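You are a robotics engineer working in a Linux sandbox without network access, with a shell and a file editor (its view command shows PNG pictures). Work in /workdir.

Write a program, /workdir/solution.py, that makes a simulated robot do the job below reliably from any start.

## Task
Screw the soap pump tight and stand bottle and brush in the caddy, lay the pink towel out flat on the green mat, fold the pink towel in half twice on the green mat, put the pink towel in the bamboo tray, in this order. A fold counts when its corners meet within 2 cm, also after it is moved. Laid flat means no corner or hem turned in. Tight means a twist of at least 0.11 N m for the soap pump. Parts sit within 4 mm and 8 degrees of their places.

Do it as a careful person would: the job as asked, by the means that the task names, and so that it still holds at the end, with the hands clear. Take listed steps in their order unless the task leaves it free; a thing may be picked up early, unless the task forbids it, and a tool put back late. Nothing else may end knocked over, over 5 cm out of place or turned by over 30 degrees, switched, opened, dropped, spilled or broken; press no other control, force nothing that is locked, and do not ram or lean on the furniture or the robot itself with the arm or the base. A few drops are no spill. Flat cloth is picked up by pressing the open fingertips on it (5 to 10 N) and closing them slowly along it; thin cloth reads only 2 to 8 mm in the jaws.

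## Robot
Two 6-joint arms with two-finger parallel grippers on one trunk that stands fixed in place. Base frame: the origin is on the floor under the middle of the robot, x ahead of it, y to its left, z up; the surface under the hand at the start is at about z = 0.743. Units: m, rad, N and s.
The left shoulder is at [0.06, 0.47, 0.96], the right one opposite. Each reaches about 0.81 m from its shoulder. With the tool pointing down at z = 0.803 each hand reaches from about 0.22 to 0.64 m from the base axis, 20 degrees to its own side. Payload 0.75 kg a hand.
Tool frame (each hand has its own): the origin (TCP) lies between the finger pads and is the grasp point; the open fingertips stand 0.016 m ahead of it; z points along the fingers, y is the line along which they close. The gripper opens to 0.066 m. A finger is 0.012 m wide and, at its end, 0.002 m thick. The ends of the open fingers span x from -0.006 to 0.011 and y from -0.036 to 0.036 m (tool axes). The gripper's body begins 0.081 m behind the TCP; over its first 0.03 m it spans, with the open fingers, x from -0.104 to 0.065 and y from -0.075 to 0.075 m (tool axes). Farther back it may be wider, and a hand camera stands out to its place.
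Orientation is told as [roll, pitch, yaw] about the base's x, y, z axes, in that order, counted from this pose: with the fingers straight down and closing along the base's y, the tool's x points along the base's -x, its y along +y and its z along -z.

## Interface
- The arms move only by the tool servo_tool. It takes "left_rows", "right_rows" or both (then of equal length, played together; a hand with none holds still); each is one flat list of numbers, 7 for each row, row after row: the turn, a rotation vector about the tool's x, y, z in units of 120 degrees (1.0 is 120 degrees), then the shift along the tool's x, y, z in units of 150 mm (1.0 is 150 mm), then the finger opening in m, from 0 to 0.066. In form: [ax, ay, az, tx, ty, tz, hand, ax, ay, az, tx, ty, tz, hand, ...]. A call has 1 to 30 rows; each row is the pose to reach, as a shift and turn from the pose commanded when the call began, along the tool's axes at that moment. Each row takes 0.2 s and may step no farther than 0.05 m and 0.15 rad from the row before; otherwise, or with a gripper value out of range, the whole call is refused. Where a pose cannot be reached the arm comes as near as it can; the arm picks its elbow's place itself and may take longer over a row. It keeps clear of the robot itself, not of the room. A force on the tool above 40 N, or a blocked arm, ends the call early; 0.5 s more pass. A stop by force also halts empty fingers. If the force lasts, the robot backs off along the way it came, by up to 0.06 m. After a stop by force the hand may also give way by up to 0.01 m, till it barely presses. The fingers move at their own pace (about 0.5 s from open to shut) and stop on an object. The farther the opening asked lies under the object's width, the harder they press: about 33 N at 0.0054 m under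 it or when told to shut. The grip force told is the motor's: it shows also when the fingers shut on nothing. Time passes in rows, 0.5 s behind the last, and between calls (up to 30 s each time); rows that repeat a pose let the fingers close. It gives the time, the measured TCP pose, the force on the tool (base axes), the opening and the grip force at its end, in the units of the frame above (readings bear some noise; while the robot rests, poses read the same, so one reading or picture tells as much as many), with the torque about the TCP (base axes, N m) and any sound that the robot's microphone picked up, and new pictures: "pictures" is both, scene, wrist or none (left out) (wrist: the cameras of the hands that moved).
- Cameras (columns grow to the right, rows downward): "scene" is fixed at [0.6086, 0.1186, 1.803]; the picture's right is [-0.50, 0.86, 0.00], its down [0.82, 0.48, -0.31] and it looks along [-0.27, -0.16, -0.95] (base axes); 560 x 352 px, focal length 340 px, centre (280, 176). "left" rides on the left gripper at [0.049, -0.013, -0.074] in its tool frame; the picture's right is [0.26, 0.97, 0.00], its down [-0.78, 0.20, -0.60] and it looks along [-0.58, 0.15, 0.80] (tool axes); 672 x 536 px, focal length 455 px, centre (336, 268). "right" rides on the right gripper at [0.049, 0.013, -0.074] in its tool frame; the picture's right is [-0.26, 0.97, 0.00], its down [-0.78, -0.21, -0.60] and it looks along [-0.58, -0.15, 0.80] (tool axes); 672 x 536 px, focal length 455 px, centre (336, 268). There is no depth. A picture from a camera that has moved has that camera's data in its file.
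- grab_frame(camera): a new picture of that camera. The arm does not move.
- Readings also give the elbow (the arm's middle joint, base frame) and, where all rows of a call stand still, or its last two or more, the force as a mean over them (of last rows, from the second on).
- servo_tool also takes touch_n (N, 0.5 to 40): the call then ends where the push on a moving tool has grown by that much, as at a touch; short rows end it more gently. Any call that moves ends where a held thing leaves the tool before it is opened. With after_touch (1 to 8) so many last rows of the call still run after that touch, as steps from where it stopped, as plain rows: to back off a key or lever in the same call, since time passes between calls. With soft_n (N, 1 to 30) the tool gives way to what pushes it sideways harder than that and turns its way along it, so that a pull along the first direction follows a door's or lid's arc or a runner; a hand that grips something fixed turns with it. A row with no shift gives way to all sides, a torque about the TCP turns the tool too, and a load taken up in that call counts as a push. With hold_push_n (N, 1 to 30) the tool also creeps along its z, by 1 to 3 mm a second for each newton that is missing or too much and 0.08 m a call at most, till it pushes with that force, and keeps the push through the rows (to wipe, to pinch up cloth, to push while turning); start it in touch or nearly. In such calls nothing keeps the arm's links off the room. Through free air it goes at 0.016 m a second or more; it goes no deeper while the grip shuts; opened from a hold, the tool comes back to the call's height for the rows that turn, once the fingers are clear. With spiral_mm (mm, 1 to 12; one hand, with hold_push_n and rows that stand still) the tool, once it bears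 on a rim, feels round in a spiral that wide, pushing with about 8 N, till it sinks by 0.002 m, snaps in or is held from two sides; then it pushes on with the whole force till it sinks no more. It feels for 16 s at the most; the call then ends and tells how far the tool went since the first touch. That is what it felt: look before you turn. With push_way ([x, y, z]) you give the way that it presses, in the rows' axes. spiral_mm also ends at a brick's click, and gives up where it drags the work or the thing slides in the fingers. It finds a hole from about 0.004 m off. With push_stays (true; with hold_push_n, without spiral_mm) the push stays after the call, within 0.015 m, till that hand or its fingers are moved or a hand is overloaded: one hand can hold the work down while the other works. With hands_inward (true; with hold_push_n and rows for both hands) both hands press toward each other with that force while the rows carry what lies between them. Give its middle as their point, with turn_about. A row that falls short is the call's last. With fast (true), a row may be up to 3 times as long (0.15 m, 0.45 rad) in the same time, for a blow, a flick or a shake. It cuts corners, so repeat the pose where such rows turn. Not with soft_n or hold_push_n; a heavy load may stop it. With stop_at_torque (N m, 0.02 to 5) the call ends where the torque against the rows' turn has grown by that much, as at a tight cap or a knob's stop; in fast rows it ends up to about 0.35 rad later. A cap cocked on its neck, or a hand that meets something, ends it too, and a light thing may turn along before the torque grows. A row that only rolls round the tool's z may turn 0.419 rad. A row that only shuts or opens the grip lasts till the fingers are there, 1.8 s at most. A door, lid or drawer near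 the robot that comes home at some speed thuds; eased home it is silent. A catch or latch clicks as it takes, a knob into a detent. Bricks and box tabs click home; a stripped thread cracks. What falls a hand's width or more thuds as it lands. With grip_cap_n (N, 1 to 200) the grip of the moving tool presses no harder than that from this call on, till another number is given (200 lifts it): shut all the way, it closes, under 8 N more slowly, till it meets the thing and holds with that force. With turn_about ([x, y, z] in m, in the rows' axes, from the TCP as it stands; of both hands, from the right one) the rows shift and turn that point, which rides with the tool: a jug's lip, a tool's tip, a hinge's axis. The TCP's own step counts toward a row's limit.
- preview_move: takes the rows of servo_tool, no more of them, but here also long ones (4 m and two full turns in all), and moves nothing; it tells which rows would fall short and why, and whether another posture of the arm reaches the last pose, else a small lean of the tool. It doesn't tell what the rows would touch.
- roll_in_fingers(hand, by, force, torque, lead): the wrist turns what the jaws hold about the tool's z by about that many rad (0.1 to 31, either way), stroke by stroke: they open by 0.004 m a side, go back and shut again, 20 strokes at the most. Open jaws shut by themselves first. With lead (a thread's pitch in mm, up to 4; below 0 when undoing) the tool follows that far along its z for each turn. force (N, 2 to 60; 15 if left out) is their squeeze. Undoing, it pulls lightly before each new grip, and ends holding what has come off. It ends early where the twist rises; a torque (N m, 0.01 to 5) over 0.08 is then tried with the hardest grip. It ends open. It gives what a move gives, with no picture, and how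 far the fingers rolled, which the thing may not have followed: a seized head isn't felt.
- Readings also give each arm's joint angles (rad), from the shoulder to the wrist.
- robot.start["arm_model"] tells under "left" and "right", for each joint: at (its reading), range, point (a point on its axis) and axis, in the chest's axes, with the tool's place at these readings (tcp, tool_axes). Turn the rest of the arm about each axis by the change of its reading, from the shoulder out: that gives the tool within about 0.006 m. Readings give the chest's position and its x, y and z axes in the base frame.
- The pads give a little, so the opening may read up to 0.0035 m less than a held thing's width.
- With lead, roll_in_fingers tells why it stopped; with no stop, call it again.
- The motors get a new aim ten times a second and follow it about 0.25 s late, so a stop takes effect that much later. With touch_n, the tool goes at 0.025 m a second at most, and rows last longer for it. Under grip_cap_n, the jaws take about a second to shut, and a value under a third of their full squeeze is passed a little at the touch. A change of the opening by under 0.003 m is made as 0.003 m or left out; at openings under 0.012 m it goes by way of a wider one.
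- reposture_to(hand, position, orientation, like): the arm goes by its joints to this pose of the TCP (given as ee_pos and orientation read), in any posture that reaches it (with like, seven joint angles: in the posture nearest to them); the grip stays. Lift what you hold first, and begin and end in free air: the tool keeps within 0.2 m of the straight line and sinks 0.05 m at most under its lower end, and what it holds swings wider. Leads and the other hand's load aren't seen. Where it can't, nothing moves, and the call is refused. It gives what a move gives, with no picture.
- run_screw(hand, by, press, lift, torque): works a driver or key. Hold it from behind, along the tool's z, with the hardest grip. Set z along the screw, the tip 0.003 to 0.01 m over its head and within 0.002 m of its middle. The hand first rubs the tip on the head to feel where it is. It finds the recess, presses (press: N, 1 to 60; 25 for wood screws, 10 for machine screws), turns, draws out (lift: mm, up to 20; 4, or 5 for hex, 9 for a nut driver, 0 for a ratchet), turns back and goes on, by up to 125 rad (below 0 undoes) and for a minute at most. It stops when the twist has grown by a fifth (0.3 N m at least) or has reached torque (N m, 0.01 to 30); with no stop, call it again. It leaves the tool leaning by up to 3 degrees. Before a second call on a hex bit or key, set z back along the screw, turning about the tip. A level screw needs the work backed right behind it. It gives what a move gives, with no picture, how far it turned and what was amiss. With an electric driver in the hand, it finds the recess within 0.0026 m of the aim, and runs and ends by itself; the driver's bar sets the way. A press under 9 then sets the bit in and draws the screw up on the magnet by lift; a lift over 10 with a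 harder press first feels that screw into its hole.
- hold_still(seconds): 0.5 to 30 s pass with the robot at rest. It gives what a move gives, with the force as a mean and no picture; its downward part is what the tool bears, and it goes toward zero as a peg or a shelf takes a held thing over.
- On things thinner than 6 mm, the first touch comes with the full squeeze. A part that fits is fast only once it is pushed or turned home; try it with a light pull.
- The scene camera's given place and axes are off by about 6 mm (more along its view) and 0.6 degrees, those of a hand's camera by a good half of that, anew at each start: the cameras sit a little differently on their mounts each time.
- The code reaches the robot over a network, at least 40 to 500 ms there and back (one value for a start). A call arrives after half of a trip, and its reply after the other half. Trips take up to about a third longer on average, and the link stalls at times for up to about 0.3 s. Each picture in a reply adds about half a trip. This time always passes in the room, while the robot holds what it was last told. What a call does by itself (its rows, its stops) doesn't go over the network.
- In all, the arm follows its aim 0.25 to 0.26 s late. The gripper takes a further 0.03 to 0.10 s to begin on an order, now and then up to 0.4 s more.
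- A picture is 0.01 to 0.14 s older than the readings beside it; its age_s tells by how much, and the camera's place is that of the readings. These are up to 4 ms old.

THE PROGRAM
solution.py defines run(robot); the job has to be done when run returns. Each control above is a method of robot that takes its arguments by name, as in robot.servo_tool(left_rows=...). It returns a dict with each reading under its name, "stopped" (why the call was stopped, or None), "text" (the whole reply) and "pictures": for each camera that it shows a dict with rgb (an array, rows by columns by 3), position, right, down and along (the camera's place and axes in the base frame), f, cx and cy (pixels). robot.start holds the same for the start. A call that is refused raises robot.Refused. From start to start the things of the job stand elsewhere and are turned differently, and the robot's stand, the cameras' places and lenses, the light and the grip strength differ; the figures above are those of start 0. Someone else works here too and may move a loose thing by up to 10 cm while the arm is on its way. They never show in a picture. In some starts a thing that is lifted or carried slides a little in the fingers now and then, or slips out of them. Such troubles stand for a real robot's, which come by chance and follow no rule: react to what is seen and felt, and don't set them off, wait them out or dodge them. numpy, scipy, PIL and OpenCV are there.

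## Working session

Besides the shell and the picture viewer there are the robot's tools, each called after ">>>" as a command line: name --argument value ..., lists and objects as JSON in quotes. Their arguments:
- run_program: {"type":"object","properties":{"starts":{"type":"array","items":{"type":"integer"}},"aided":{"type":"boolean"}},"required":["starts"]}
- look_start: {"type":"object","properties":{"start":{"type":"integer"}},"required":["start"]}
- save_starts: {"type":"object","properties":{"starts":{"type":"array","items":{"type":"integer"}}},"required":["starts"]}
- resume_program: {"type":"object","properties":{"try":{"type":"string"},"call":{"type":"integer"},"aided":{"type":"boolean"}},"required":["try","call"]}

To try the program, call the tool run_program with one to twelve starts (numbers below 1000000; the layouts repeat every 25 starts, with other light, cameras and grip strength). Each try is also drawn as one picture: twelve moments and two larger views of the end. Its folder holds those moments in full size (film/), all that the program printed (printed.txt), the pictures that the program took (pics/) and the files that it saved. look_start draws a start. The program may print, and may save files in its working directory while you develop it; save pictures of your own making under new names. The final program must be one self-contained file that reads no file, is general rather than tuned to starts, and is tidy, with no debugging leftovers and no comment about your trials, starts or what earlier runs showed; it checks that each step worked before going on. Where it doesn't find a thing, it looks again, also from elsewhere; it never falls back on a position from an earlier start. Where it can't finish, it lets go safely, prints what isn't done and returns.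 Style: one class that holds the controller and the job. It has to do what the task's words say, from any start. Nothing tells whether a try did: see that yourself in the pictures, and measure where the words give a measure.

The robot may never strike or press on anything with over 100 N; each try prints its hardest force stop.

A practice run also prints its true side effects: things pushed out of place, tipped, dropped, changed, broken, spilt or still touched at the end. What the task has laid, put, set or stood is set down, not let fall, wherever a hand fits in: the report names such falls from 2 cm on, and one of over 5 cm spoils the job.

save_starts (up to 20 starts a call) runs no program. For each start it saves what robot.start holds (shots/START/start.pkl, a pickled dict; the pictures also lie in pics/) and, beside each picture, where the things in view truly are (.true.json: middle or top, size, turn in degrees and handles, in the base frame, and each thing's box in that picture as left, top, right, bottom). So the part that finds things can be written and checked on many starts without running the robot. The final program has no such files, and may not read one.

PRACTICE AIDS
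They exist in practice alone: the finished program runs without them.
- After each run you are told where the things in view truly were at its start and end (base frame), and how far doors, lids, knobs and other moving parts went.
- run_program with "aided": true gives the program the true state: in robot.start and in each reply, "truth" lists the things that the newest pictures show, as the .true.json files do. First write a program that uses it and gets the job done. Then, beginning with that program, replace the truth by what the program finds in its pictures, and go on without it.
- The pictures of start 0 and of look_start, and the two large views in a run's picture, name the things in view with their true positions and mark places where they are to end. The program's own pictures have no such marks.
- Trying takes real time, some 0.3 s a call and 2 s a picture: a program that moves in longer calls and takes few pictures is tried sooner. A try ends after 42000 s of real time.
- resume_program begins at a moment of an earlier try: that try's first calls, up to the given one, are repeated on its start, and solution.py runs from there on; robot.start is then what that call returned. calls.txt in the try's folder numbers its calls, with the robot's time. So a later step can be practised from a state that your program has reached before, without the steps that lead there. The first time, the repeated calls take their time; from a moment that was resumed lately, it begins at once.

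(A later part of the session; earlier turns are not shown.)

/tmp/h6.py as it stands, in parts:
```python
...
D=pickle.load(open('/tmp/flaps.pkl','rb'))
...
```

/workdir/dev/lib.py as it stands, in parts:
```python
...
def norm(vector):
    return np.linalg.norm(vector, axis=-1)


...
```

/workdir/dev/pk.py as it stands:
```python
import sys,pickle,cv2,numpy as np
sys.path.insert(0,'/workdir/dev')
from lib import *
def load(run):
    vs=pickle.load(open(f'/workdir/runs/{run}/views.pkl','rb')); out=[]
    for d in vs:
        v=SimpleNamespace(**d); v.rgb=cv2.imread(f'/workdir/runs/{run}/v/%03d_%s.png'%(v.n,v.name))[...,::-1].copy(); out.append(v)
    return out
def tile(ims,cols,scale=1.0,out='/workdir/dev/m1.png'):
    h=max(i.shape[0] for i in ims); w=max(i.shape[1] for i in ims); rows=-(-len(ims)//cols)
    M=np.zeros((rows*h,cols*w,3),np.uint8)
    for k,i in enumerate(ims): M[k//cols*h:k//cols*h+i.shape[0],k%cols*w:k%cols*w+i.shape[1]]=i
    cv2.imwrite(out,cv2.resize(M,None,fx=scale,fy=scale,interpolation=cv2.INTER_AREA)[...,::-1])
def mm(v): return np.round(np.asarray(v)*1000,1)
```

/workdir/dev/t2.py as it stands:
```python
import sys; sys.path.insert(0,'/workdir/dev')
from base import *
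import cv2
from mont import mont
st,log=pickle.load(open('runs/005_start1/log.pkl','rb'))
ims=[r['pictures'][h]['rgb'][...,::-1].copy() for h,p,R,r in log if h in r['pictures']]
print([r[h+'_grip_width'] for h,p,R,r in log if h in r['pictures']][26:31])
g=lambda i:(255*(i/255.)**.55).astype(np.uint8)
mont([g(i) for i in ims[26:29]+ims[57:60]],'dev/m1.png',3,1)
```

```bash
cd /workdir/dev && ./build.sh && python3 /tmp/lint.py | grep -v "unused local" ; wc -l ../solution.py; cmp final.py ../solution.py; diff final_040.py final.py | grep -c '^[<>]'; (timeout 500 python3 /tmp/t2.py 99 | tail -8) & (timeout 500 python3 /tmp/t3.py 99 | tail -8); wait
```

```text
built Sat Jan 2 02:29:38 UTC 2027
unused globals {'run'}
missing set() unused {'work', '__init__'}
2190 ../solution.py
93
4 147 maxstep [np.float64(0.22), np.float64(0.26)]
5 147 maxstep [np.float64(0.24), np.float64(0.25)]
6 147 maxstep [np.float64(0.19), np.float64(0.25)]
7 148 maxstep [np.float64(0.23), np.float64(0.24)]
8 148 maxstep [np.float64(0.25), np.float64(0.24)]
9 148 maxstep [np.float64(0.25), np.float64(0.22)]
10 148 maxstep [np.float64(0.23), np.float64(0.22)]
11 148 maxstep [np.float64(0.24), np.float64(0.22)]
17 ok t=208 cpu 0.3 ['ttle 0/0', 'pump 0/7', 'pump 38/0', 'pump 0/76', 'pump 0/9', 'rush 7/17'] maxstep 3.14
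18 ok t=213 cpu 0.4 ['ttle 24/0', 'pump 0/-91', 'pump 38/0', 'pump 0/76', 'pump 0/19', 'rush 11/-35'] maxstep 3.14
19 ok t=220 cpu 0.4 ['ttle 0/0', 'pump 11/53', 'pump 38/0', 'pump 0/76', 'pump 0/12', 'rush 11/-126'] maxstep 3.14
20 ok t=211 cpu 0.3 ['ttle 0/0', 'pump 0/-48', 'pump 38/0', 'pump 0/76', 'pump 0/13', 'rush 7/0'] maxstep 3.14
21 ok t=209 cpu 0.8 ['ttle 0/0', 'pump 0/-59', 'pump 38/0', 'pump 0/76', 'pump 0/11', 'rush 7/-50'] maxstep 3.14
22 ok t=212 cpu 0.4 ['ttle 0/0', 'pump 0/9', 'pump 38/0', 'pump 0/76', 'pump 0/15', 'rush 7/0'] maxstep 3.14
23 ok t=225 cpu 1.0 ['ttle 0/0', 'pump 0/127', 'pump 38/0', 'pump 0/76', 'pump 0/16', 'rush 11/-126'] maxstep 3.14
24 ok t=242 cpu 0.4 ['ttle 0/0', 'pump 0/9', 'pump 0/36', 'pump 38/0', 'pump 0/76', 'pump 0/20', 'rush 7/0'] maxstep 3.14
/workdir/dev/mock.py:27: RuntimeWarning: invalid value encountered in arccos
  P,R=s.goal(h); s.say(h,len(p)-1,'tip',mm(P+R@FINGERTIP),'lean %.0f'%np.degrees(np.arccos(-R[2,2])),'q',p[-1],'maxstep %.2f'%np.abs(np.diff(p,axis=0)).max())
/workdir/dev/mock.py:27: RuntimeWarning: invalid value encountered in arccos
  P,R=s.goal(h); s.say(h,len(p)-1,'tip',mm(P+R@FINGERTIP),'lean %.0f'%np.degrees(np.arccos(-R[2,2])),'q',p[-1],'maxstep %.2f'%np.abs(np.diff(p,axis=0)).max())
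```

```bash
cd /workdir/dev && cp final.py final_044.py && rm -rf /tmp/src_044 && cp -r src /tmp/src_044
```

```text
(no output)
```

>>> run_program --starts '[1223,1224,1225,1226,1227,1228,1229,1230,1231,1232,1233,1234]' --aided false

```text
start 1223: the program ran to its end; ended at 1064 s after 545 calls; force stops 0; side effects: none; picture: runs/044_start1223/film.png
truly, at the start (base frame, m): stone caddy middle [0.286, 0.34, 0.757], turned -96.0 degrees; soap bottle middle [0.619, 0.305, 0.794], turned 113.0 degrees; nail brush middle [0.402, 0.315, 0.773], turned -81.0 degrees; soap pump middle [0.335, 0.436, 0.753], turned 169.0 degrees; pink towel middle [0.663, -0.271, 0.767], its own corners [[0.645, -0.342, 0.743], [0.729, -0.286, 0.743], [0.704, -0.138, 0.743], [0.686, -0.329, 0.802]], 19% lying open; green mat top [0.38, -0.005, 0.743], turned -90.0 degrees; towel tray top [0.37, -0.395, 0.746], turned -90.0 degrees; bamboo tray middle [0.37, -0.395, 0.751], turned -90.0 degrees
truly, at the end (base frame, m): stone caddy middle [0.286, 0.34, 0.757], turned -96.0 degrees; soap bottle middle [0.317, 0.337, 0.804], turned 5.0 degrees; nail brush middle [0.251, 0.344, 0.783], turned 45.0 degrees; soap pump middle [0.316, 0.332, 0.867], turned -7.0 degrees; pink towel middle [0.367, -0.386, 0.763], its own corners [[0.465, -0.458, 0.749], [0.469, -0.457, 0.756], [0.472, -0.456, 0.764], [0.465, -0.455, 0.774]], 24% lying open; green mat top [0.38, -0.005, 0.743], turned -90.0 degrees; towel tray top [0.37, -0.397, 0.746], turned -91.0 degrees; teal t-shirt middle [0.437, 0.72, 0.742], its own corners (two of the hem, then the upper outer ends) [[0.205, 0.553, 0.742], [0.205, 0.886, 0.742], [0.551, 0.972, 0.743], [0.551, 0.467, 0.743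]], the middle of its top edge [0.639, 0.72, 0.742], 100% lying open; bamboo tray middle [0.37, -0.397, 0.751], turned -91.0 degrees
Attempt 1 to put the towel in the tray failed: the lowest corner of the towel in the tray does not show.
The job is done.

start 1224: the program ran to its end; ended at 670 s after 429 calls; force stops 0; side effects: none; picture: runs/044_start1224/film.png
truly, at the start (base frame, m): stone caddy middle [0.308, 0.333, 0.757], turned -87.0 degrees; soap bottle middle [0.494, 0.311, 0.794], turned 67.0 degrees; nail brush middle [0.317, 0.457, 0.773], turned -175.0 degrees; soap pump middle [0.513, 0.395, 0.753], turned -130.0 degrees; pink towel middle [0.578, -0.33, 0.767], its own corners [[0.568, -0.404, 0.743], [0.65, -0.347, 0.743], [0.613, -0.194, 0.743], [0.468, -0.317, 0.75]], 21% lying open; green mat top [0.38, -0.005, 0.743], turned -90.0 degrees; towel tray top [0.37, -0.395, 0.746], turned -90.0 degrees; bamboo tray middle [0.37, -0.395, 0.751], turned -90.0 degrees
truly, at the end (base frame, m): stone caddy middle [0.308, 0.334, 0.757], turned -87.0 degrees; soap bottle middle [0.338, 0.335, 0.804], turned -31.0 degrees; nail brush middle [0.273, 0.332, 0.783], turned -175.0 degrees; soap pump middle [0.338, 0.33, 0.867], turned 1.0 degrees; pink towel middle [0.359, -0.385, 0.765], its own corners [[0.462, -0.458, 0.769], [0.458, -0.447, 0.79], [0.452, -0.454, 0.754], [0.457, -0.459, 0.759]], 22% lying open; green mat top [0.38, -0.005, 0.743], turned -90.0 degrees; towel tray top [0.37, -0.395, 0.746], turned -90.0 degrees; bamboo tray middle [0.37, -0.395, 0.751], turned -90.0 degrees; teal t-shirt middle [0.436, 0.72, 0.742], its own corners (two of the hem, then the upper outer ends) [[0.205, 0.553, 0.742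], [0.205, 0.886, 0.742], [0.551, 0.972, 0.743], [0.551, 0.468, 0.743]], the middle of its top edge [0.639, 0.72, 0.742], 100% lying open
Attempt 1 to screw the soap pump tight failed: the soap pump slipped from the fingers.
The job is done.

start 1225: the program ran to its end; ended at 1235 s after 647 calls; force stops 0; side effects: none; picture: runs/044_start1225/film.png
truly, at the start (base frame, m): stone caddy middle [0.323, 0.336, 0.757], turned -95.0 degrees; soap bottle middle [0.481, 0.389, 0.794], turned 145.0 degrees; nail brush middle [0.439, 0.316, 0.773], turned -94.0 degrees; soap pump middle [0.336, 0.429, 0.753], turned 58.0 degrees; pink towel middle [0.608, -0.288, 0.766], its own corners [[0.627, -0.371, 0.743], [0.671, -0.278, 0.743], [0.59, -0.146, 0.743], [0.65, -0.344, 0.805]], 20% lying open; green mat top [0.38, -0.005, 0.743], turned -90.0 degrees; towel tray top [0.37, -0.395, 0.746], turned -90.0 degrees; bamboo tray middle [0.37, -0.395, 0.751], turned -90.0 degrees
truly, at the end (base frame, m): stone caddy middle [0.323, 0.336, 0.757], turned -95.0 degrees; soap bottle middle [0.354, 0.334, 0.804], turned 25.0 degrees; nail brush middle [0.288, 0.34, 0.783], turned 34.0 degrees; soap pump middle [0.353, 0.328, 0.867], turned -9.0 degrees; pink towel middle [0.362, -0.383, 0.761], its own corners [[0.475, -0.444, 0.768], [0.472, -0.444, 0.776], [0.474, -0.443, 0.754], [0.473, -0.442, 0.76]], 24% lying open; green mat top [0.38, -0.005, 0.743], turned -90.0 degrees; towel tray top [0.37, -0.395, 0.746], turned -90.0 degrees; teal t-shirt middle [0.437, 0.72, 0.742], its own corners (two of the hem, then the upper outer ends) [[0.205, 0.553, 0.742], [0.205, 0.886, 0.742], [0.551, 0.972, 0.743], [0.551, 0.467, 0.743]], the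 middle of its top edge [0.639, 0.72, 0.742], 100% lying open; bamboo tray middle [0.37, -0.395, 0.751], turned -90.0 degrees
Attempt 1 to fold the towel twice failed: the corners of the folded towel lie 25 mm apart.
Attempt 2 to put the towel in the tray failed: the corners of the towel in the tray lie 20 mm apart.
Attempt 3 to lay the towel out flat failed: the towel slipped from the fingers.
The job is done.

start 1226: the program ran to its end; ended at 1840 s after 968 calls; force stops 0; side effects: none; picture: runs/044_start1226/film.png
truly, at the start (base frame, m): stone caddy middle [0.296, 0.326, 0.757], turned -91.0 degrees; soap bottle middle [0.643, 0.304, 0.794], turned 84.0 degrees; nail brush middle [0.383, 0.435, 0.773], turned -124.0 degrees; soap pump middle [0.527, 0.312, 0.753], turned -164.0 degrees; pink towel middle [0.669, -0.269, 0.766], its own corners [[0.662, -0.347, 0.743], [0.742, -0.282, 0.743], [0.706, -0.124, 0.743], [0.702, -0.325, 0.813]], 20% lying open; green mat top [0.38, -0.005, 0.743], turned -90.0 degrees; towel tray top [0.37, -0.395, 0.746], turned -90.0 degrees; bamboo tray middle [0.37, -0.395, 0.751], turned -90.0 degrees
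truly, at the end (base frame, m): stone caddy middle [0.296, 0.326, 0.757], turned -91.0 degrees; soap bottle middle [0.325, 0.326, 0.804], turned -22.0 degrees; nail brush middle [0.26, 0.326, 0.783], turned -109.0 degrees; soap pump middle [0.325, 0.321, 0.867], turned -2.0 degrees; pink towel middle [0.357, -0.372, 0.765], its own corners [[0.466, -0.443, 0.769], [0.457, -0.445, 0.781], [0.457, -0.446, 0.752], [0.45, -0.442, 0.766]], 24% lying open; green mat top [0.38, -0.005, 0.743], turned -90.0 degrees; towel tray top [0.374, -0.391, 0.746], turned -89.0 degrees; teal t-shirt middle [0.436, 0.72, 0.742], its own corners (two of the hem, then the upper outer ends) [[0.205, 0.553, 0.742], [0.205, 0.886, 0.742], [0.551, 0.972, 0.743], [0.551, 0.468, 0.743]], the middle of its top edge [0.639, 0.72, 0.742], 100% lying open; bamboo tray middle [0.374, -0.391, 0.751], turned -89.0 degrees
Attempt 1 to fold the towel twice failed: the corners of the folded towel lie 22 mm apart.
Attempt 2 to put the towel in the tray failed: a layer of the folded towel has turned over.
Attempt 3 to fold the towel twice failed: the corners of the folded towel lie 23 mm apart.
Attempt 4 to fold the towel twice failed: the corners of the first fold do not meet.
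Attempt 5 to fold the towel twice failed: the corners of the first fold do not meet.
The job is done.

start 1227: the program ran to its end; ended at 587 s after 384 calls; force stops 0; side effects: none; picture: runs/044_start1227/film.png
truly, at the start (base frame, m): stone caddy middle [0.318, 0.327, 0.757], turned -92.0 degrees; soap bottle middle [0.471, 0.311, 0.794], turned -99.0 degrees; nail brush middle [0.373, 0.416, 0.773], turned 129.0 degrees; soap pump middle [0.564, 0.314, 0.753], turned -39.0 degrees; pink towel middle [0.623, -0.268, 0.765], its own corners [[0.632, -0.345, 0.743], [0.689, -0.262, 0.743], [0.626, -0.123, 0.743], [0.663, -0.326, 0.806]], 21% lying open; green mat top [0.38, -0.005, 0.743], turned -90.0 degrees; towel tray top [0.37, -0.395, 0.746], turned -90.0 degrees
truly, at the end (base frame, m): stone caddy middle [0.318, 0.327, 0.757], turned -92.0 degrees; soap bottle middle [0.349, 0.326, 0.804], turned 160.0 degrees; nail brush middle [0.283, 0.328, 0.783], turned -152.0 degrees; soap pump middle [0.349, 0.321, 0.867], turned -4.0 degrees; pink towel middle [0.362, -0.381, 0.764], its own corners [[0.456, -0.458, 0.768], [0.467, -0.457, 0.761], [0.457, -0.457, 0.749], [0.458, -0.443, 0.751]], 24% lying open; green mat top [0.38, -0.005, 0.743], turned -90.0 degrees; towel tray top [0.37, -0.395, 0.746], turned -90.0 degrees; teal t-shirt middle [0.436, 0.72, 0.742], its own corners (two of the hem, then the upper outer ends) [[0.205, 0.553, 0.742], [0.205, 0.886, 0.742], [0.551, 0.972, 0.743], [0.551, 0.468, 0.743]], the middle of its top edge [0.639, 0.72, 0.742], 100% lying open; bamboo tray middle [0.37, -0.395, 0.751], turned -90.0 degrees
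The job is done.

start 1228: the program ran to its end; ended at 565 s after 314 calls; force stops 0; side effects: none; picture: runs/044_start1228/film.png
truly, at the start (base frame, m): stone caddy middle [0.351, 0.332, 0.757], turned -110.0 degrees; soap bottle middle [0.636, 0.335, 0.794], turned -66.0 degrees; nail brush middle [0.465, 0.317, 0.773], turned 95.0 degrees; soap pump middle [0.538, 0.422, 0.753], turned -82.0 degrees; pink towel middle [0.644, -0.282, 0.765], its own corners [[0.685, -0.366, 0.743], [0.707, -0.257, 0.743], [0.628, -0.142, 0.743], [0.687, -0.354, 0.796]], 21% lying open; green mat top [0.43, -0.005, 0.743], turned -90.0 degrees; towel tray top [0.42, -0.395, 0.746], turned -90.0 degrees; bamboo tray middle [0.42, -0.395, 0.751], turned -90.0 degrees
truly, at the end (base frame, m): stone caddy middle [0.351, 0.331, 0.757], turned -110.0 degrees; soap bottle middle [0.38, 0.322, 0.804], turned -59.0 degrees; nail brush middle [0.317, 0.344, 0.783], turned -148.0 degrees; soap pump middle [0.378, 0.317, 0.867], turned -22.0 degrees; pink towel middle [0.412, -0.385, 0.763], its own corners [[0.512, -0.455, 0.774], [0.524, -0.456, 0.764], [0.514, -0.456, 0.753], [0.514, -0.442, 0.749]], 23% lying open; green mat top [0.43, -0.005, 0.743], turned -90.0 degrees; towel tray top [0.42, -0.395, 0.746], turned -90.0 degrees; bamboo tray middle [0.42, -0.395, 0.751], turned -90.0 degrees; teal t-shirt middle [0.487, 0.72, 0.742], its own corners (two of the hem, then the upper outer ends) [[0.255, 0.553, 0.742], [0.255, 0.886, 0.742], [0.601, 0.972, 0.743], [0.601, 0.467, 0.743]], the middle of its top edge [0.689, 0.72, 0.742], 100% lying open
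The job is done.

start 1229: the program ran to its end; ended at 630 s after 374 calls; force stops 0; side effects: none; picture: runs/044_start1229/film.png
truly, at the start (base frame, m): stone caddy middle [0.452, 0.424, 0.757], turned -177.0 degrees; soap bottle middle [0.387, 0.31, 0.794], turned -93.0 degrees; nail brush middle [0.651, 0.266, 0.773], turned -64.0 degrees; soap pump middle [0.63, 0.415, 0.753], turned -33.0 degrees; pink towel middle [0.634, -0.274, 0.769], its own corners [[0.619, -0.348, 0.742], [0.701, -0.29, 0.743], [0.667, -0.14, 0.743], [0.673, -0.275, 0.807]], 18% lying open; green mat top [0.43, -0.005, 0.743], turned -90.0 degrees; towel tray top [0.42, -0.395, 0.746], turned -90.0 degrees; bamboo tray middle [0.42, -0.395, 0.751], turned -90.0 degrees
truly, at the end (base frame, m): stone caddy middle [0.452, 0.424, 0.757], turned -177.0 degrees; soap bottle middle [0.453, 0.395, 0.804], turned -94.0 degrees; nail brush middle [0.451, 0.46, 0.783], turned -105.0 degrees; soap pump middle [0.458, 0.395, 0.867], turned 92.0 degrees; pink towel middle [0.413, -0.384, 0.764], its own corners [[0.504, -0.456, 0.783], [0.518, -0.454, 0.775], [0.511, -0.456, 0.766], [0.507, -0.455, 0.749]], 23% lying open; green mat top [0.43, -0.005, 0.743], turned -90.0 degrees; towel tray top [0.42, -0.395, 0.746], turned -90.0 degrees; bamboo tray middle [0.42, -0.395, 0.751], turned -90.0 degrees; teal t-shirt middle [0.486, 0.72, 0.742], its own corners (two of the hem, then the upper outer ends) [[0.255, 0.553, 0.742], [0.255, 0.886, 0.742], [0.601, 0.972, 0.743], [0.601, 0.468, 0.743]], the middle of its top edge [0.689, 0.72, 0.742], 100% lying open
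The job is done.

start 1230: the program ran to its end; ended at 1285 s after 605 calls; force stops 0; side effects: none; picture: runs/044_start1230/film.png
truly, at the start (base frame, m): stone caddy middle [0.284, 0.33, 0.757], turned -97.0 degrees; soap bottle middle [0.413, 0.376, 0.794], turned -164.0 degrees; nail brush middle [0.353, 0.48, 0.773], turned -92.0 degrees; soap pump middle [0.51, 0.29, 0.753], turned 64.0 degrees; pink towel middle [0.632, -0.25, 0.767], its own corners [[0.628, -0.329, 0.743], [0.698, -0.251, 0.743], [0.63, -0.104, 0.744], [0.694, -0.275, 0.799]], 20% lying open; green mat top [0.38, -0.005, 0.743], turned -90.0 degrees; towel tray top [0.37, -0.395, 0.746], turned -90.0 degrees; bamboo tray middle [0.37, -0.395, 0.751], turned -90.0 degrees
truly, at the end (base frame, m): stone caddy middle [0.284, 0.331, 0.757], turned -98.0 degrees; soap bottle middle [0.314, 0.326, 0.804], turned 79.0 degrees; nail brush middle [0.249, 0.336, 0.783], turned -105.0 degrees; soap pump middle [0.313, 0.321, 0.867], turned -7.0 degrees; pink towel middle [0.356, -0.387, 0.761], its own corners [[0.472, -0.446, 0.753], [0.466, -0.441, 0.76], [0.461, -0.438, 0.771], [0.461, -0.45, 0.771]], 24% lying open; green mat top [0.38, -0.005, 0.743], turned -90.0 degrees; towel tray top [0.37, -0.395, 0.746], turned -90.0 degrees; teal t-shirt middle [0.437, 0.72, 0.742], its own corners (two of the hem, then the upper outer ends) [[0.205, 0.553, 0.742], [0.205, 0.886, 0.742], [0.551, 0.972, 0.743], [0.551, 0.467, 0.743]], the middle of its top edge [0.639, 0.72, 0.742], 100% lying open; bamboo tray middle [0.37, -0.395, 0.751], turned -90.0 degrees
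Attempt 1 to put the towel in the tray failed: the corners of the towel in the tray lie 19 mm apart.
The job is done.

start 1231: the program ran to its end; ended at 1093 s after 626 calls; force stops 0; side effects: none; picture: runs/044_start1231/film.png
truly, at the start (base frame, m): stone caddy middle [0.283, 0.34, 0.757], turned -65.0 degrees; soap bottle middle [0.561, 0.325, 0.794], turned -143.0 degrees; nail brush middle [0.466, 0.305, 0.773], turned 9.0 degrees; soap pump middle [0.465, 0.382, 0.753], turned -140.0 degrees; pink towel middle [0.605, -0.322, 0.765], its own corners [[0.577, -0.397, 0.743], [0.674, -0.341, 0.743], [0.676, -0.194, 0.743], [0.582, -0.399, 0.8]], 20% lying open; green mat top [0.38, -0.005, 0.743], turned -90.0 degrees; towel tray top [0.37, -0.395, 0.746], turned -90.0 degrees; bamboo tray middle [0.37, -0.395, 0.751], turned -90.0 degrees
truly, at the end (base frame, m): stone caddy middle [0.284, 0.34, 0.757], turned -65.0 degrees; soap bottle middle [0.312, 0.352, 0.804], turned 145.0 degrees; nail brush middle [0.252, 0.325, 0.783], turned 53.0 degrees; soap pump middle [0.314, 0.347, 0.867], turned 24.0 degrees; pink towel middle [0.356, -0.377, 0.764], its own corners [[0.457, -0.447, 0.749], [0.447, -0.451, 0.759], [0.463, -0.448, 0.768], [0.457, -0.453, 0.774]], 24% lying open; green mat top [0.38, -0.005, 0.743], turned -90.0 degrees; towel tray top [0.37, -0.395, 0.746], turned -90.0 degrees; teal t-shirt middle [0.437, 0.72, 0.742], its own corners (two of the hem, then the upper outer ends) [[0.205, 0.553, 0.742], [0.205, 0.886, 0.742], [0.551, 0.972, 0.743], [0.551, 0.467, 0.743]], the middle of its top edge [0.639, 0.72, 0.742], 100% lying open; bamboo tray middle [0.37, -0.395, 0.751], turned -90.0 degrees
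Attempt 1 to put the towel in the tray failed: the corners of the towel in the tray lie 28 mm apart.
Attempt 2 to fold the towel twice failed: the corners of the first fold do not meet.
Attempt 3 to lay the towel out flat failed: the towel slipped from the fingers.
The job is done.

start 1232: the program ran to its end; ended at 773 s after 385 calls; force stops 0; side effects: none; picture: runs/044_start1232/film.png
truly, at the start (base frame, m): stone caddy middle [0.318, 0.373, 0.757], turned -94.0 degrees; soap bottle middle [0.557, 0.359, 0.794], turned -137.0 degrees; nail brush middle [0.5, 0.467, 0.773], turned -123.0 degrees; soap pump middle [0.278, 0.465, 0.753], turned -59.0 degrees; pink towel middle [0.621, -0.244, 0.769], its own corners [[0.607, -0.316, 0.743], [0.688, -0.258, 0.743], [0.65, -0.104, 0.743], [0.645, -0.299, 0.805]], 19% lying open; green mat top [0.38, 0.045, 0.743], turned -90.0 degrees; towel tray top [0.37, -0.345, 0.746], turned -90.0 degrees; bamboo tray middle [0.37, -0.345, 0.751], turned -90.0 degrees
truly, at the end (base frame, m): stone caddy middle [0.318, 0.373, 0.757], turned -94.0 degrees; soap bottle middle [0.348, 0.371, 0.804], turned 104.0 degrees; nail brush middle [0.282, 0.374, 0.783], turned -130.0 degrees; soap pump middle [0.347, 0.365, 0.867], turned -9.0 degrees; pink towel middle [0.363, -0.332, 0.761], its own corners [[0.47, -0.402, 0.771], [0.472, -0.39, 0.771], [0.471, -0.393, 0.765], [0.473, -0.389, 0.754]], 25% lying open; green mat top [0.38, 0.045, 0.743], turned -90.0 degrees; towel tray top [0.37, -0.345, 0.746], turned -90.0 degrees; teal t-shirt middle [0.437, 0.77, 0.742], its own corners (two of the hem, then the upper outer ends) [[0.205, 0.603, 0.742], [0.205, 0.936, 0.742], [0.552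, 1.022, 0.743], [0.551, 0.517, 0.743]], the middle of its top edge [0.639, 0.77, 0.742], 100% lying open; bamboo tray middle [0.37, -0.345, 0.751], turned -90.0 degrees
Attempt 1 to screw the soap pump tight failed: there is no room to hold the soap pump.
The job is done.

start 1233: the program ran to its end; ended at 4418 s after 2242 calls; force stops 0; side effects: none; picture: runs/044_start1233/film.png
truly, at the start (base frame, m): stone caddy middle [0.291, 0.32, 0.757], turned -91.0 degrees; soap bottle middle [0.432, 0.364, 0.794], turned 60.0 degrees; nail brush middle [0.235, 0.408, 0.773], turned -165.0 degrees; soap pump middle [0.649, 0.261, 0.753], turned 78.0 degrees; pink towel middle [0.618, -0.275, 0.768], its own corners [[0.625, -0.35, 0.743], [0.683, -0.265, 0.743], [0.605, -0.134, 0.743], [0.667, -0.306, 0.811]], 18% lying open; green mat top [0.38, -0.005, 0.743], turned -90.0 degrees; towel tray top [0.37, -0.395, 0.746], turned -90.0 degrees
truly, at the end (base frame, m): stone caddy middle [0.291, 0.32, 0.757], turned -91.0 degrees; soap bottle middle [0.322, 0.319, 0.804], turned -35.0 degrees; nail brush middle [0.254, 0.321, 0.783], turned -154.0 degrees; soap pump middle [0.322, 0.313, 0.867], turned 3.0 degrees; pink towel middle [0.359, -0.377, 0.763], its own corners [[0.451, -0.456, 0.749], [0.452, -0.461, 0.757], [0.455, -0.462, 0.765], [0.451, -0.461, 0.771]], 24% lying open; green mat top [0.38, -0.005, 0.743], turned -90.0 degrees; towel tray top [0.37, -0.395, 0.746], turned -90.0 degrees; teal t-shirt middle [0.437, 0.72, 0.742], its own corners (two of the hem, then the upper outer ends) [[0.205, 0.553, 0.742], [0.205, 0.886, 0.742], [0.551, 0.972, 0.743], [0.551, 0.467, 0.743]], the middle of its top edge [0.639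, 0.72, 0.742], 100% lying open; bamboo tray middle [0.37, -0.395, 0.751], turned -90.0 degrees
Attempt 1 to screw the soap pump tight failed: the soap bottle is not where it was.
Attempt 2 to screw the soap pump tight failed: the soap bottle slipped from the fingers.
Attempt 1 to lay the towel out flat failed: the towel slipped from the fingers.
Attempt 2 to fold the towel twice failed: the corners of the folded towel lie 26 mm apart.
Attempt 3 to fold the towel twice failed: the corners of the first fold do not meet.
Attempt 4 to put the towel in the tray failed: the lowest corner of the towel in the tray does not show.
Attempt 5 to lay the towel out flat failed: the towel's corners were not found.
Attempt 6 to fold the towel twice failed: the corners of the folded towel lie 24 mm apart.
Attempt 7 to lay the towel out flat failed: the towel's corners could not be picked up.
Attempt 8 to put the towel in the tray failed: the corners of the towel in the tray lie 19 mm apart.
Attempt 9 to put the towel in the tray failed: the lowest corner of the towel in the tray does not show.
Attempt 10 to put the towel in the tray failed: the corners of the towel in the tray lie 18 mm apart.
Attempt 11 to lay the towel out flat failed: the towel slipped from the fingers.
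Attempt 12 to put the towel in the tray failed: the lowest layer of the towel stayed on the mat.
Attempt 13 to put the towel in the tray failed: the corners of the towel in the tray lie 25 mm apart.
The job is done.

start 1234: the program ran to its end; ended at 1612 s after 827 calls; force stops 1, the hardest at 50 N; side effects: none; picture: runs/044_start1234/film.png
truly, at the start (base frame, m): stone caddy middle [0.294, 0.362, 0.757], turned -110.0 degrees; soap bottle middle [0.428, 0.371, 0.794], turned -100.0 degrees; nail brush middle [0.642, 0.382, 0.773], turned -155.0 degrees; soap pump middle [0.524, 0.304, 0.753], turned 122.0 degrees; pink towel middle [0.593, -0.274, 0.765], its own corners [[0.622, -0.346, 0.743], [0.662, -0.252, 0.743], [0.585, -0.125, 0.743], [0.643, -0.32, 0.799]], 21% lying open; green mat top [0.38, -0.005, 0.743], turned -90.0 degrees; towel tray top [0.37, -0.395, 0.746], turned -90.0 degrees
truly, at the end (base frame, m): stone caddy middle [0.294, 0.362, 0.757], turned -110.0 degrees; soap bottle middle [0.323, 0.351, 0.804], turned 136.0 degrees; nail brush middle [0.261, 0.375, 0.783], turned -174.0 degrees; soap pump middle [0.321, 0.346, 0.867], turned -22.0 degrees; pink towel middle [0.352, -0.384, 0.761], its own corners [[0.466, -0.446, 0.758], [0.461, -0.444, 0.764], [0.464, -0.441, 0.77], [0.456, -0.449, 0.771]], 24% lying open; green mat top [0.38, -0.005, 0.743], turned -90.0 degrees; towel tray top [0.37, -0.395, 0.746], turned -90.0 degrees; teal t-shirt middle [0.436, 0.72, 0.742], its own corners (two of the hem, then the upper outer ends) [[0.205, 0.553, 0.742], [0.205, 0.886, 0.742], [0.551, 0.972, 0.743], [0.551, 0.468, 0.743]], the middle of its top edge [0.639, 0.72, 0.742], 100% lying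 open; bamboo tray middle [0.37, -0.395, 0.751], turned -90.0 degrees
A hand met something and was stopped after 309 s.
Attempt 1 to put the towel in the tray failed: the lowest corner of the towel in the tray does not show.
Attempt 2 to lay the towel out flat failed: the towel's corner could not be taken.
Attempt 3 to put the towel in the tray failed: the lowest corner of the towel in the tray does not show.
Attempt 4 to put the towel in the tray failed: the corners of the towel in the tray lie 19 mm apart.
The job is done.
```

```bash
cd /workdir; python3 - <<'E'
import numpy as np
C={1223:[[0.465, -0.458, 0.749], [0.469, -0.457, 0.756], [0.472, -0.456, 0.764], [0.465, -0.455, 0.774]],
1224:[[0.462, -0.458, 0.769], [0.458, -0.447, 0.79], [0.452, -0.454, 0.754], [0.457, -0.459, 0.759]],
1225:[[0.475, -0.444, 0.768], [0.472, -0.444, 0.776], [0.474, -0.443, 0.754], [0.473, -0.442, 0.76]],
1226:[[0.466, -0.443, 0.769], [0.457, -0.445, 0.781], [0.457, -0.446, 0.752], [0.45, -0.442, 0.766]],
1227:[[0.456, -0.458, 0.768], [0.467, -0.457, 0.761], [0.457, -0.457, 0.749], [0.458, -0.443, 0.751]],
1228:[[0.512, -0.455, 0.774], [0.524, -0.456, 0.764], [0.514, -0.456, 0.753], [0.514, -0.442, 0.749]],
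1229:[[0.504, -0.456, 0.783], [0.518, -0.454, 0.775], [0.511, -0.456, 0.766], [0.507, -0.455, 0.749]],
1230:[[0.472, -0.446, 0.753], [0.466, -0.441, 0.76], [0.461, -0.438, 0.771], [0.461, -0.45, 0.771]],
1231:[[0.457, -0.447, 0.749], [0.447, -0.451, 0.759], [0.463, -0.448, 0.768], [0.457, -0.453, 0.774]],
1232:[[0.47, -0.402, 0.771], [0.472, -0.39, 0.771], [0.471, -0.393, 0.765], [0.473, -0.389, 0.754]],
1233:[[0.451, -0.456, 0.749], [0.452, -0.461, 0.757], [0.455, -0.462, 0.765], [0.451, -0.461, 0.771]],
1234:[[0.466, -0.446, 0.758], [0.461, -0.444, 0.764], [0.464, -0.441, 0.77], [0.456, -0.449, 0.771]]}
for k,c in C.items():
    c=np.array(c)*1000; D=c[:,None]-c
    print(k,'xy %.1f'%np.linalg.norm(D[...,:2],axis=-1).max(),'3d %.1f'%np.linalg.norm(D,axis=-1).max(), 'about mean 3d %.1f'%np.linalg.norm(c-c.mean(0),axis=-1).max())
E
ls runs/044_start1234 runs/044_start1234/film; cat runs/044_start1234/printed.txt
```

```text
1223 xy 7.3 3d 25.2 about mean 3d 13.6
1224 xy 12.0 3d 37.2 about mean 3d 23.3
1225 xy 3.0 3d 22.1 about mean 3d 11.6
1226 xy 16.0 3d 29.0 about mean 3d 15.1
1227 xy 16.6 3d 22.8 about mean 3d 12.5
1228 xy 17.2 3d 28.2 about mean 3d 15.2
1229 xy 14.1 3d 34.1 about mean 3d 19.5
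1230 xy 13.6 3d 22.6 about mean 3d 13.0
1231 xy 16.3 3d 25.7 about mean 3d 13.8
1232 xy 13.3 3d 21.6 about mean 3d 12.2
1233 xy 7.2 3d 22.6 about mean 3d 12.2
1234 xy 11.3 3d 16.7 about mean 3d 8.9
runs/044_start1234:
calls.txt
film
film.png
pics
printed.txt
solution.py

runs/044_start1234/film:
00_0s.png
01_95s.png
02_247s.png
03_423s.png
04_612s.png
05_854s.png
06_1055s.png
07_1201s.png
08_1314s.png
09_1441s.png
10_1566s.png
11_1612s.png
A hand met something and was stopped after 309 s.
Attempt 1 to put the towel in the tray failed: the lowest corner of the towel in the tray does not show.
Attempt 2 to lay the towel out flat failed: the towel's corner could not be taken.
Attempt 3 to put the towel in the tray failed: the lowest corner of the towel in the tray does not show.
Attempt 4 to put the towel in the tray failed: the corners of the towel in the tray lie 19 mm apart.
The job is done.
```

View /workdir/runs/044_start1234/film.png

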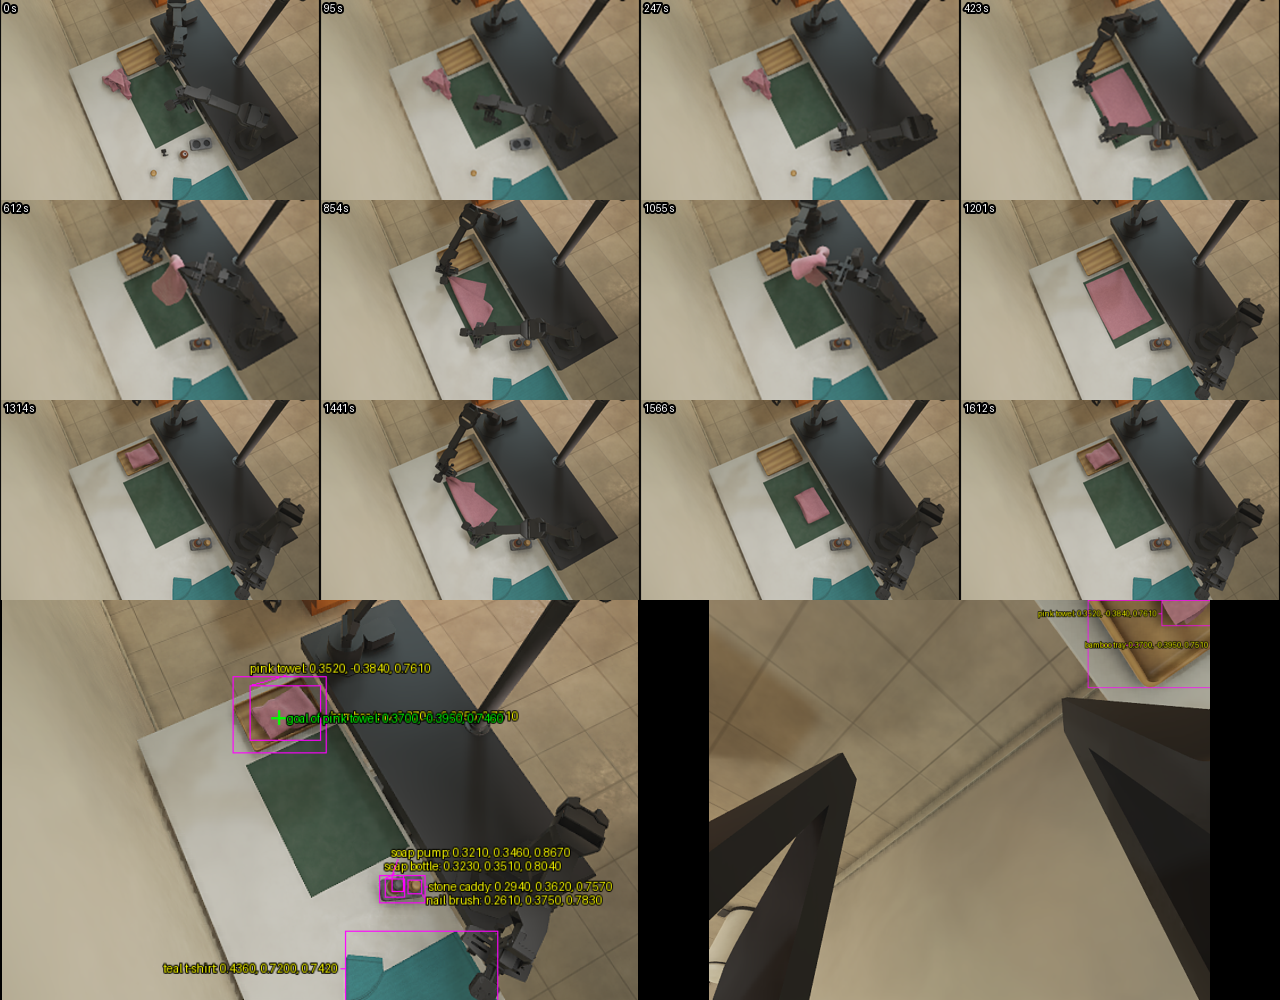

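```bash
cd /workdir/runs; awk '{print}' 044_start1234/calls.txt | grep -nE " (29[0-9]|30[0-9]|31[0-9])(\.[0-9])? ?s" | cut -c1-220 | head -40; head -3 044_start1234/calls.txt | cut -c1-200; ls 044_start1234/pics | head -5; ls 044_start1234/pics | wc -l; cat /tmp/w5.py
```

```text
204:204 294.4 s servo_tool
205:205 295.9 s servo_tool
206:206 296.0 s grab_frame
207:207 297.2 s servo_tool
208:208 297.4 s grab_frame
209:209 298.6 s servo_tool
210:210 299.7 s servo_tool
211:211 300.8 s servo_tool
212:212 301.9 s servo_tool
213:213 303.0 s servo_tool
214:214 304.1 s servo_tool
215:215 305.1 s servo_tool
216:216 306.2 s servo_tool
217:217 307.3 s servo_tool
218:218 308.6 s servo_tool
219:219 308.8 s grab_frame
220:220 311.0 s servo_tool
221:221 312.7 s servo_tool
222:222 312.9 s grab_frame
223:223 314.1 s servo_tool
224:224 316.4 s servo_tool
225:225 316.6 s grab_frame
226:226 316.9 s grab_frame
227:227 319.8 s servo_tool
1 0.8 s reposture_to
2 1.7 s reposture_to
3 2.6 s servo_tool
000_left.json
000_left.png
000_right.json
000_right.png
000_scene.json
362
import sys,glob,json; sys.path.insert(0,'/workdir/dev')
from pk import *
ims=[]
for r in sorted(glob.glob('/workdir/runs/%s_*'%sys.argv[1])):
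    if 'job is done' not in open(r+'/printed.txt').read(): continue
    fs=sorted(glob.glob(r+'/pics/*_right.png'),key=lambda f:int(f.split('/')[-1].split('_')[0]))
    for f in fs[-2:]:
        im=cv2.imread(f)[...,::-1].copy(); im=np.uint8(np.clip(im*(150/np.percentile(im,90)),0,255)); cv2.putText(im,r[-4:],(5,35),0,1.2,(255,255,0),3); ims.append(im)
tile(ims,6,.42)
```

```bash
cd /workdir/runs; python3 - <<'E'
import cv2,glob,numpy as np
T=[]
for s in range(1223,1235):
    f=sorted(glob.glob(f'044_start{s}/film/*.png'))[-1]; im=cv2.imread(f)
    im=cv2.resize(im,(560,352)); im=im[30:330,120:460]; im=cv2.resize(im,None,fx=1.3,fy=1.3,interpolation=cv2.INTER_CUBIC)
    cv2.putText(im,str(s),(5,20),0,.7,(0,0,255),2); T.append(im)
cv2.imwrite('/workdir/dev/m1.png',np.vstack([np.hstack(T[i:i+4]) for i in (0,4,8)]))
E
```

```text
(no output)
```

View /workdir/dev/m1.png

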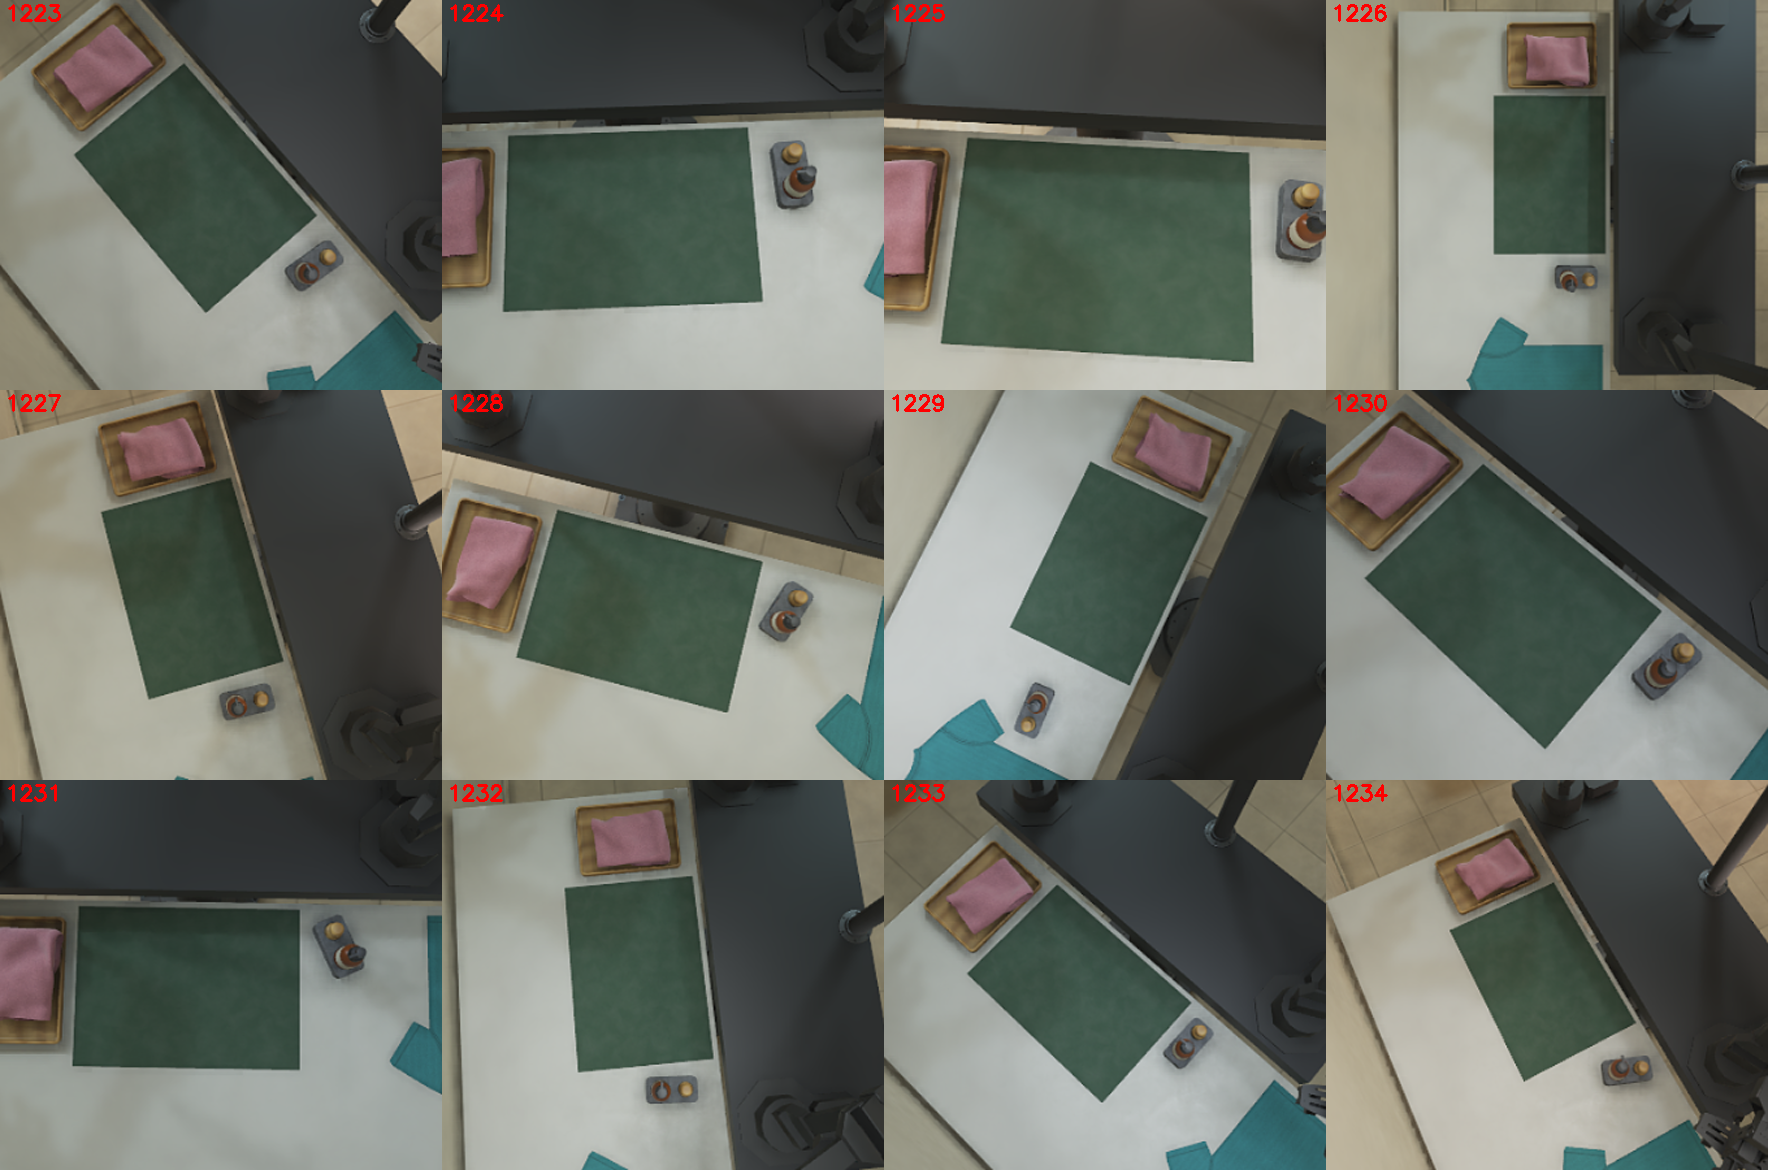

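```bash
cd /workdir; cmp solution.py runs/044_start1234/solution.py && echo "same as tested"; grep -nE "open\(|pickle|imwrite|imread|truth|#dev|self\.say|self\.mark|self\.seen|os\.|sys\.|trial|debug|TODO" solution.py; echo ---; grep -n "#" solution.py | grep -v -- "-------"; echo ---; grep -nE "^class |print\(" solution.py; awk '{ if (length>m) m=length } END {print "longest line", m}' solution.py; python3 - <<'E'
import cv2,glob,json,numpy as np
fs=sorted(glob.glob('/workdir/runs/044_start1234/pics/*_left.png'),key=lambda f:int(f.split('/')[-1].split('_')[0]))
print([f.split('/')[-1] for f in fs][:70])
print(open(fs[5][:-3]+'json').read()[:400])
E
```

```text
same as tested
---
20:TIP = 0.0165                # fingertips ahead of the TCP
21:PAD_X = 0.0025              # middle of the pads along the tool's x
26:LAYER = 0.006               # thickness of the towel
27:CORNERS_MEET = 0.018        # the 2 cm that are allowed, less the cameras' error
28:INSET = 0.018               # of a grip from the corner of the towel
30:TIGHT = 0.21                # N m on the wrist: the twist that is asked for, and the joint's own friction
31:PRESS = 0.005               # aiming this far under a surface presses it with about 7 N
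32:SAFE_Z = 0.94               # above everything on the table
34:BASE_RADIUS = 0.1           # kept free round each shoulder
35:CELL = 0.002                # of the map of the table
38:# Straight edges of a finger as the hand's camera sees them (tool axes, y counted from the pad).
42:# Joint angles from which a hand's camera sees several edges of the mat.
47:# Spots on the mat that suit the arms' reach: for the bottle, for whatever lies, and for small things that stand.
414:SCREWED = np.array([0, 0, 0.096])   # the pump's lower rim over the bottle's foot
415:COLLAR_GRIP = 0.0215        # of the TCP over the pump's lower rim
416:# How far a fit may stray from a pose (shift and turn): seen from afar, from close by, and in the fingers.
---
824:class Job:
978:                print(f"A hand met something and was stopped after {self.reading['time_s']:.0f} s.")
2162:                print(f"Attempt {attempt} to {STEPS[self.steps_done]} failed: {failure}.")
2183:            print("The job is done.")
2186:            print(f"Stopped: {failure}. Not done: {'; '.join(STEPS[self.steps_done:])}.")
longest line 134
['000_left.png', '006_left.png', '009_left.png', '013_left.png', '016_left.png', '020_left.png', '029_left.png', '031_left.png', '035_left.png', '037_left.png', '041_left.png', '055_left.png', '059_left.png', '061_left.png', '065_left.png', '077_left.png', '082_left.png', '095_left.png', '098_left.png', '101_left.png', '104_left.png', '123_left.png', '125_left.png', '133_left.png', '177_left.png', '179_left.png', '183_left.png', '185_left.png', '188_left.png', '195_left.png', '197_left.png', '213_left.png', '216_left.png', '218_left.png', '221_left.png', '224_left.png', '226_left.png', '229_left.png', '238_left.png', '240_left.png', '251_left.png', '255_left.png', '274_left.png',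 '276_left.png', '278_left.png', '290_left.png', '326_left.png', '385_left.png', '388_left.png', '390_left.png', '395_left.png', '397_left.png', '399_left.png', '448_left.png', '489_left.png', '491_left.png', '493_left.png', '498_left.png', '500_left.png', '502_left.png', '526_left.png', '547_left.png', '607_left.png', '609_left.png', '611_left.png', '613_left.png', '638_left.png', '640_left.png', '642_left.png', '700_left.png']
{"position": [0.3057, 0.4502, 1.066], "right": [0.6022, -0.4149, 0.6821], "down": [-0.7875, -0.4493, 0.4219], "along": [0.1314, -0.7911, -0.5973], "f": 455.1, "cx": 336.0, "cy": 268.0, "age_s": 0.109}
```

```bash
cd /workdir; python3 - <<'E'
import cv2,numpy as np
T=[cv2.resize(cv2.imread(f'runs/044_start1234/pics/{n}_left.png'),None,fx=.55,fy=.55) for n in (216,218,221,224,226,229,238,240)]
for t,n in zip(T,(216,218,221,224,226,229,238,240)): cv2.putText(t,str(n),(5,22),0,.7,(0,0,255),2)
cv2.imwrite('dev/m1.png',np.vstack([np.hstack(T[:4]),np.hstack(T[4:])]))
E
sed -n 196,226p runs/044_start1234/calls.txt | tr '\n' ';'
```

```text
196 281.4 s servo_tool;197 283.1 s servo_tool;198 283.3 s grab_frame;199 284.3 s servo_tool;200 285.2 s servo_tool;201 286.0 s servo_tool;202 286.9 s servo_tool;203 289.6 s servo_tool;204 294.4 s servo_tool;205 295.9 s servo_tool;206 296.0 s grab_frame;207 297.2 s servo_tool;208 297.4 s grab_frame;209 298.6 s servo_tool;210 299.7 s servo_tool;211 300.8 s servo_tool;212 301.9 s servo_tool;213 303.0 s servo_tool;214 304.1 s servo_tool;215 305.1 s servo_tool;216 306.2 s servo_tool;217 307.3 s servo_tool;218 308.6 s servo_tool;219 308.8 s grab_frame;220 311.0 s servo_tool;221 312.7 s servo_tool;222 312.9 s grab_frame;223 314.1 s servo_tool;224 316.4 s servo_tool;225 316.6 s grab_frame;226 316.9 s grab_frame;
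```

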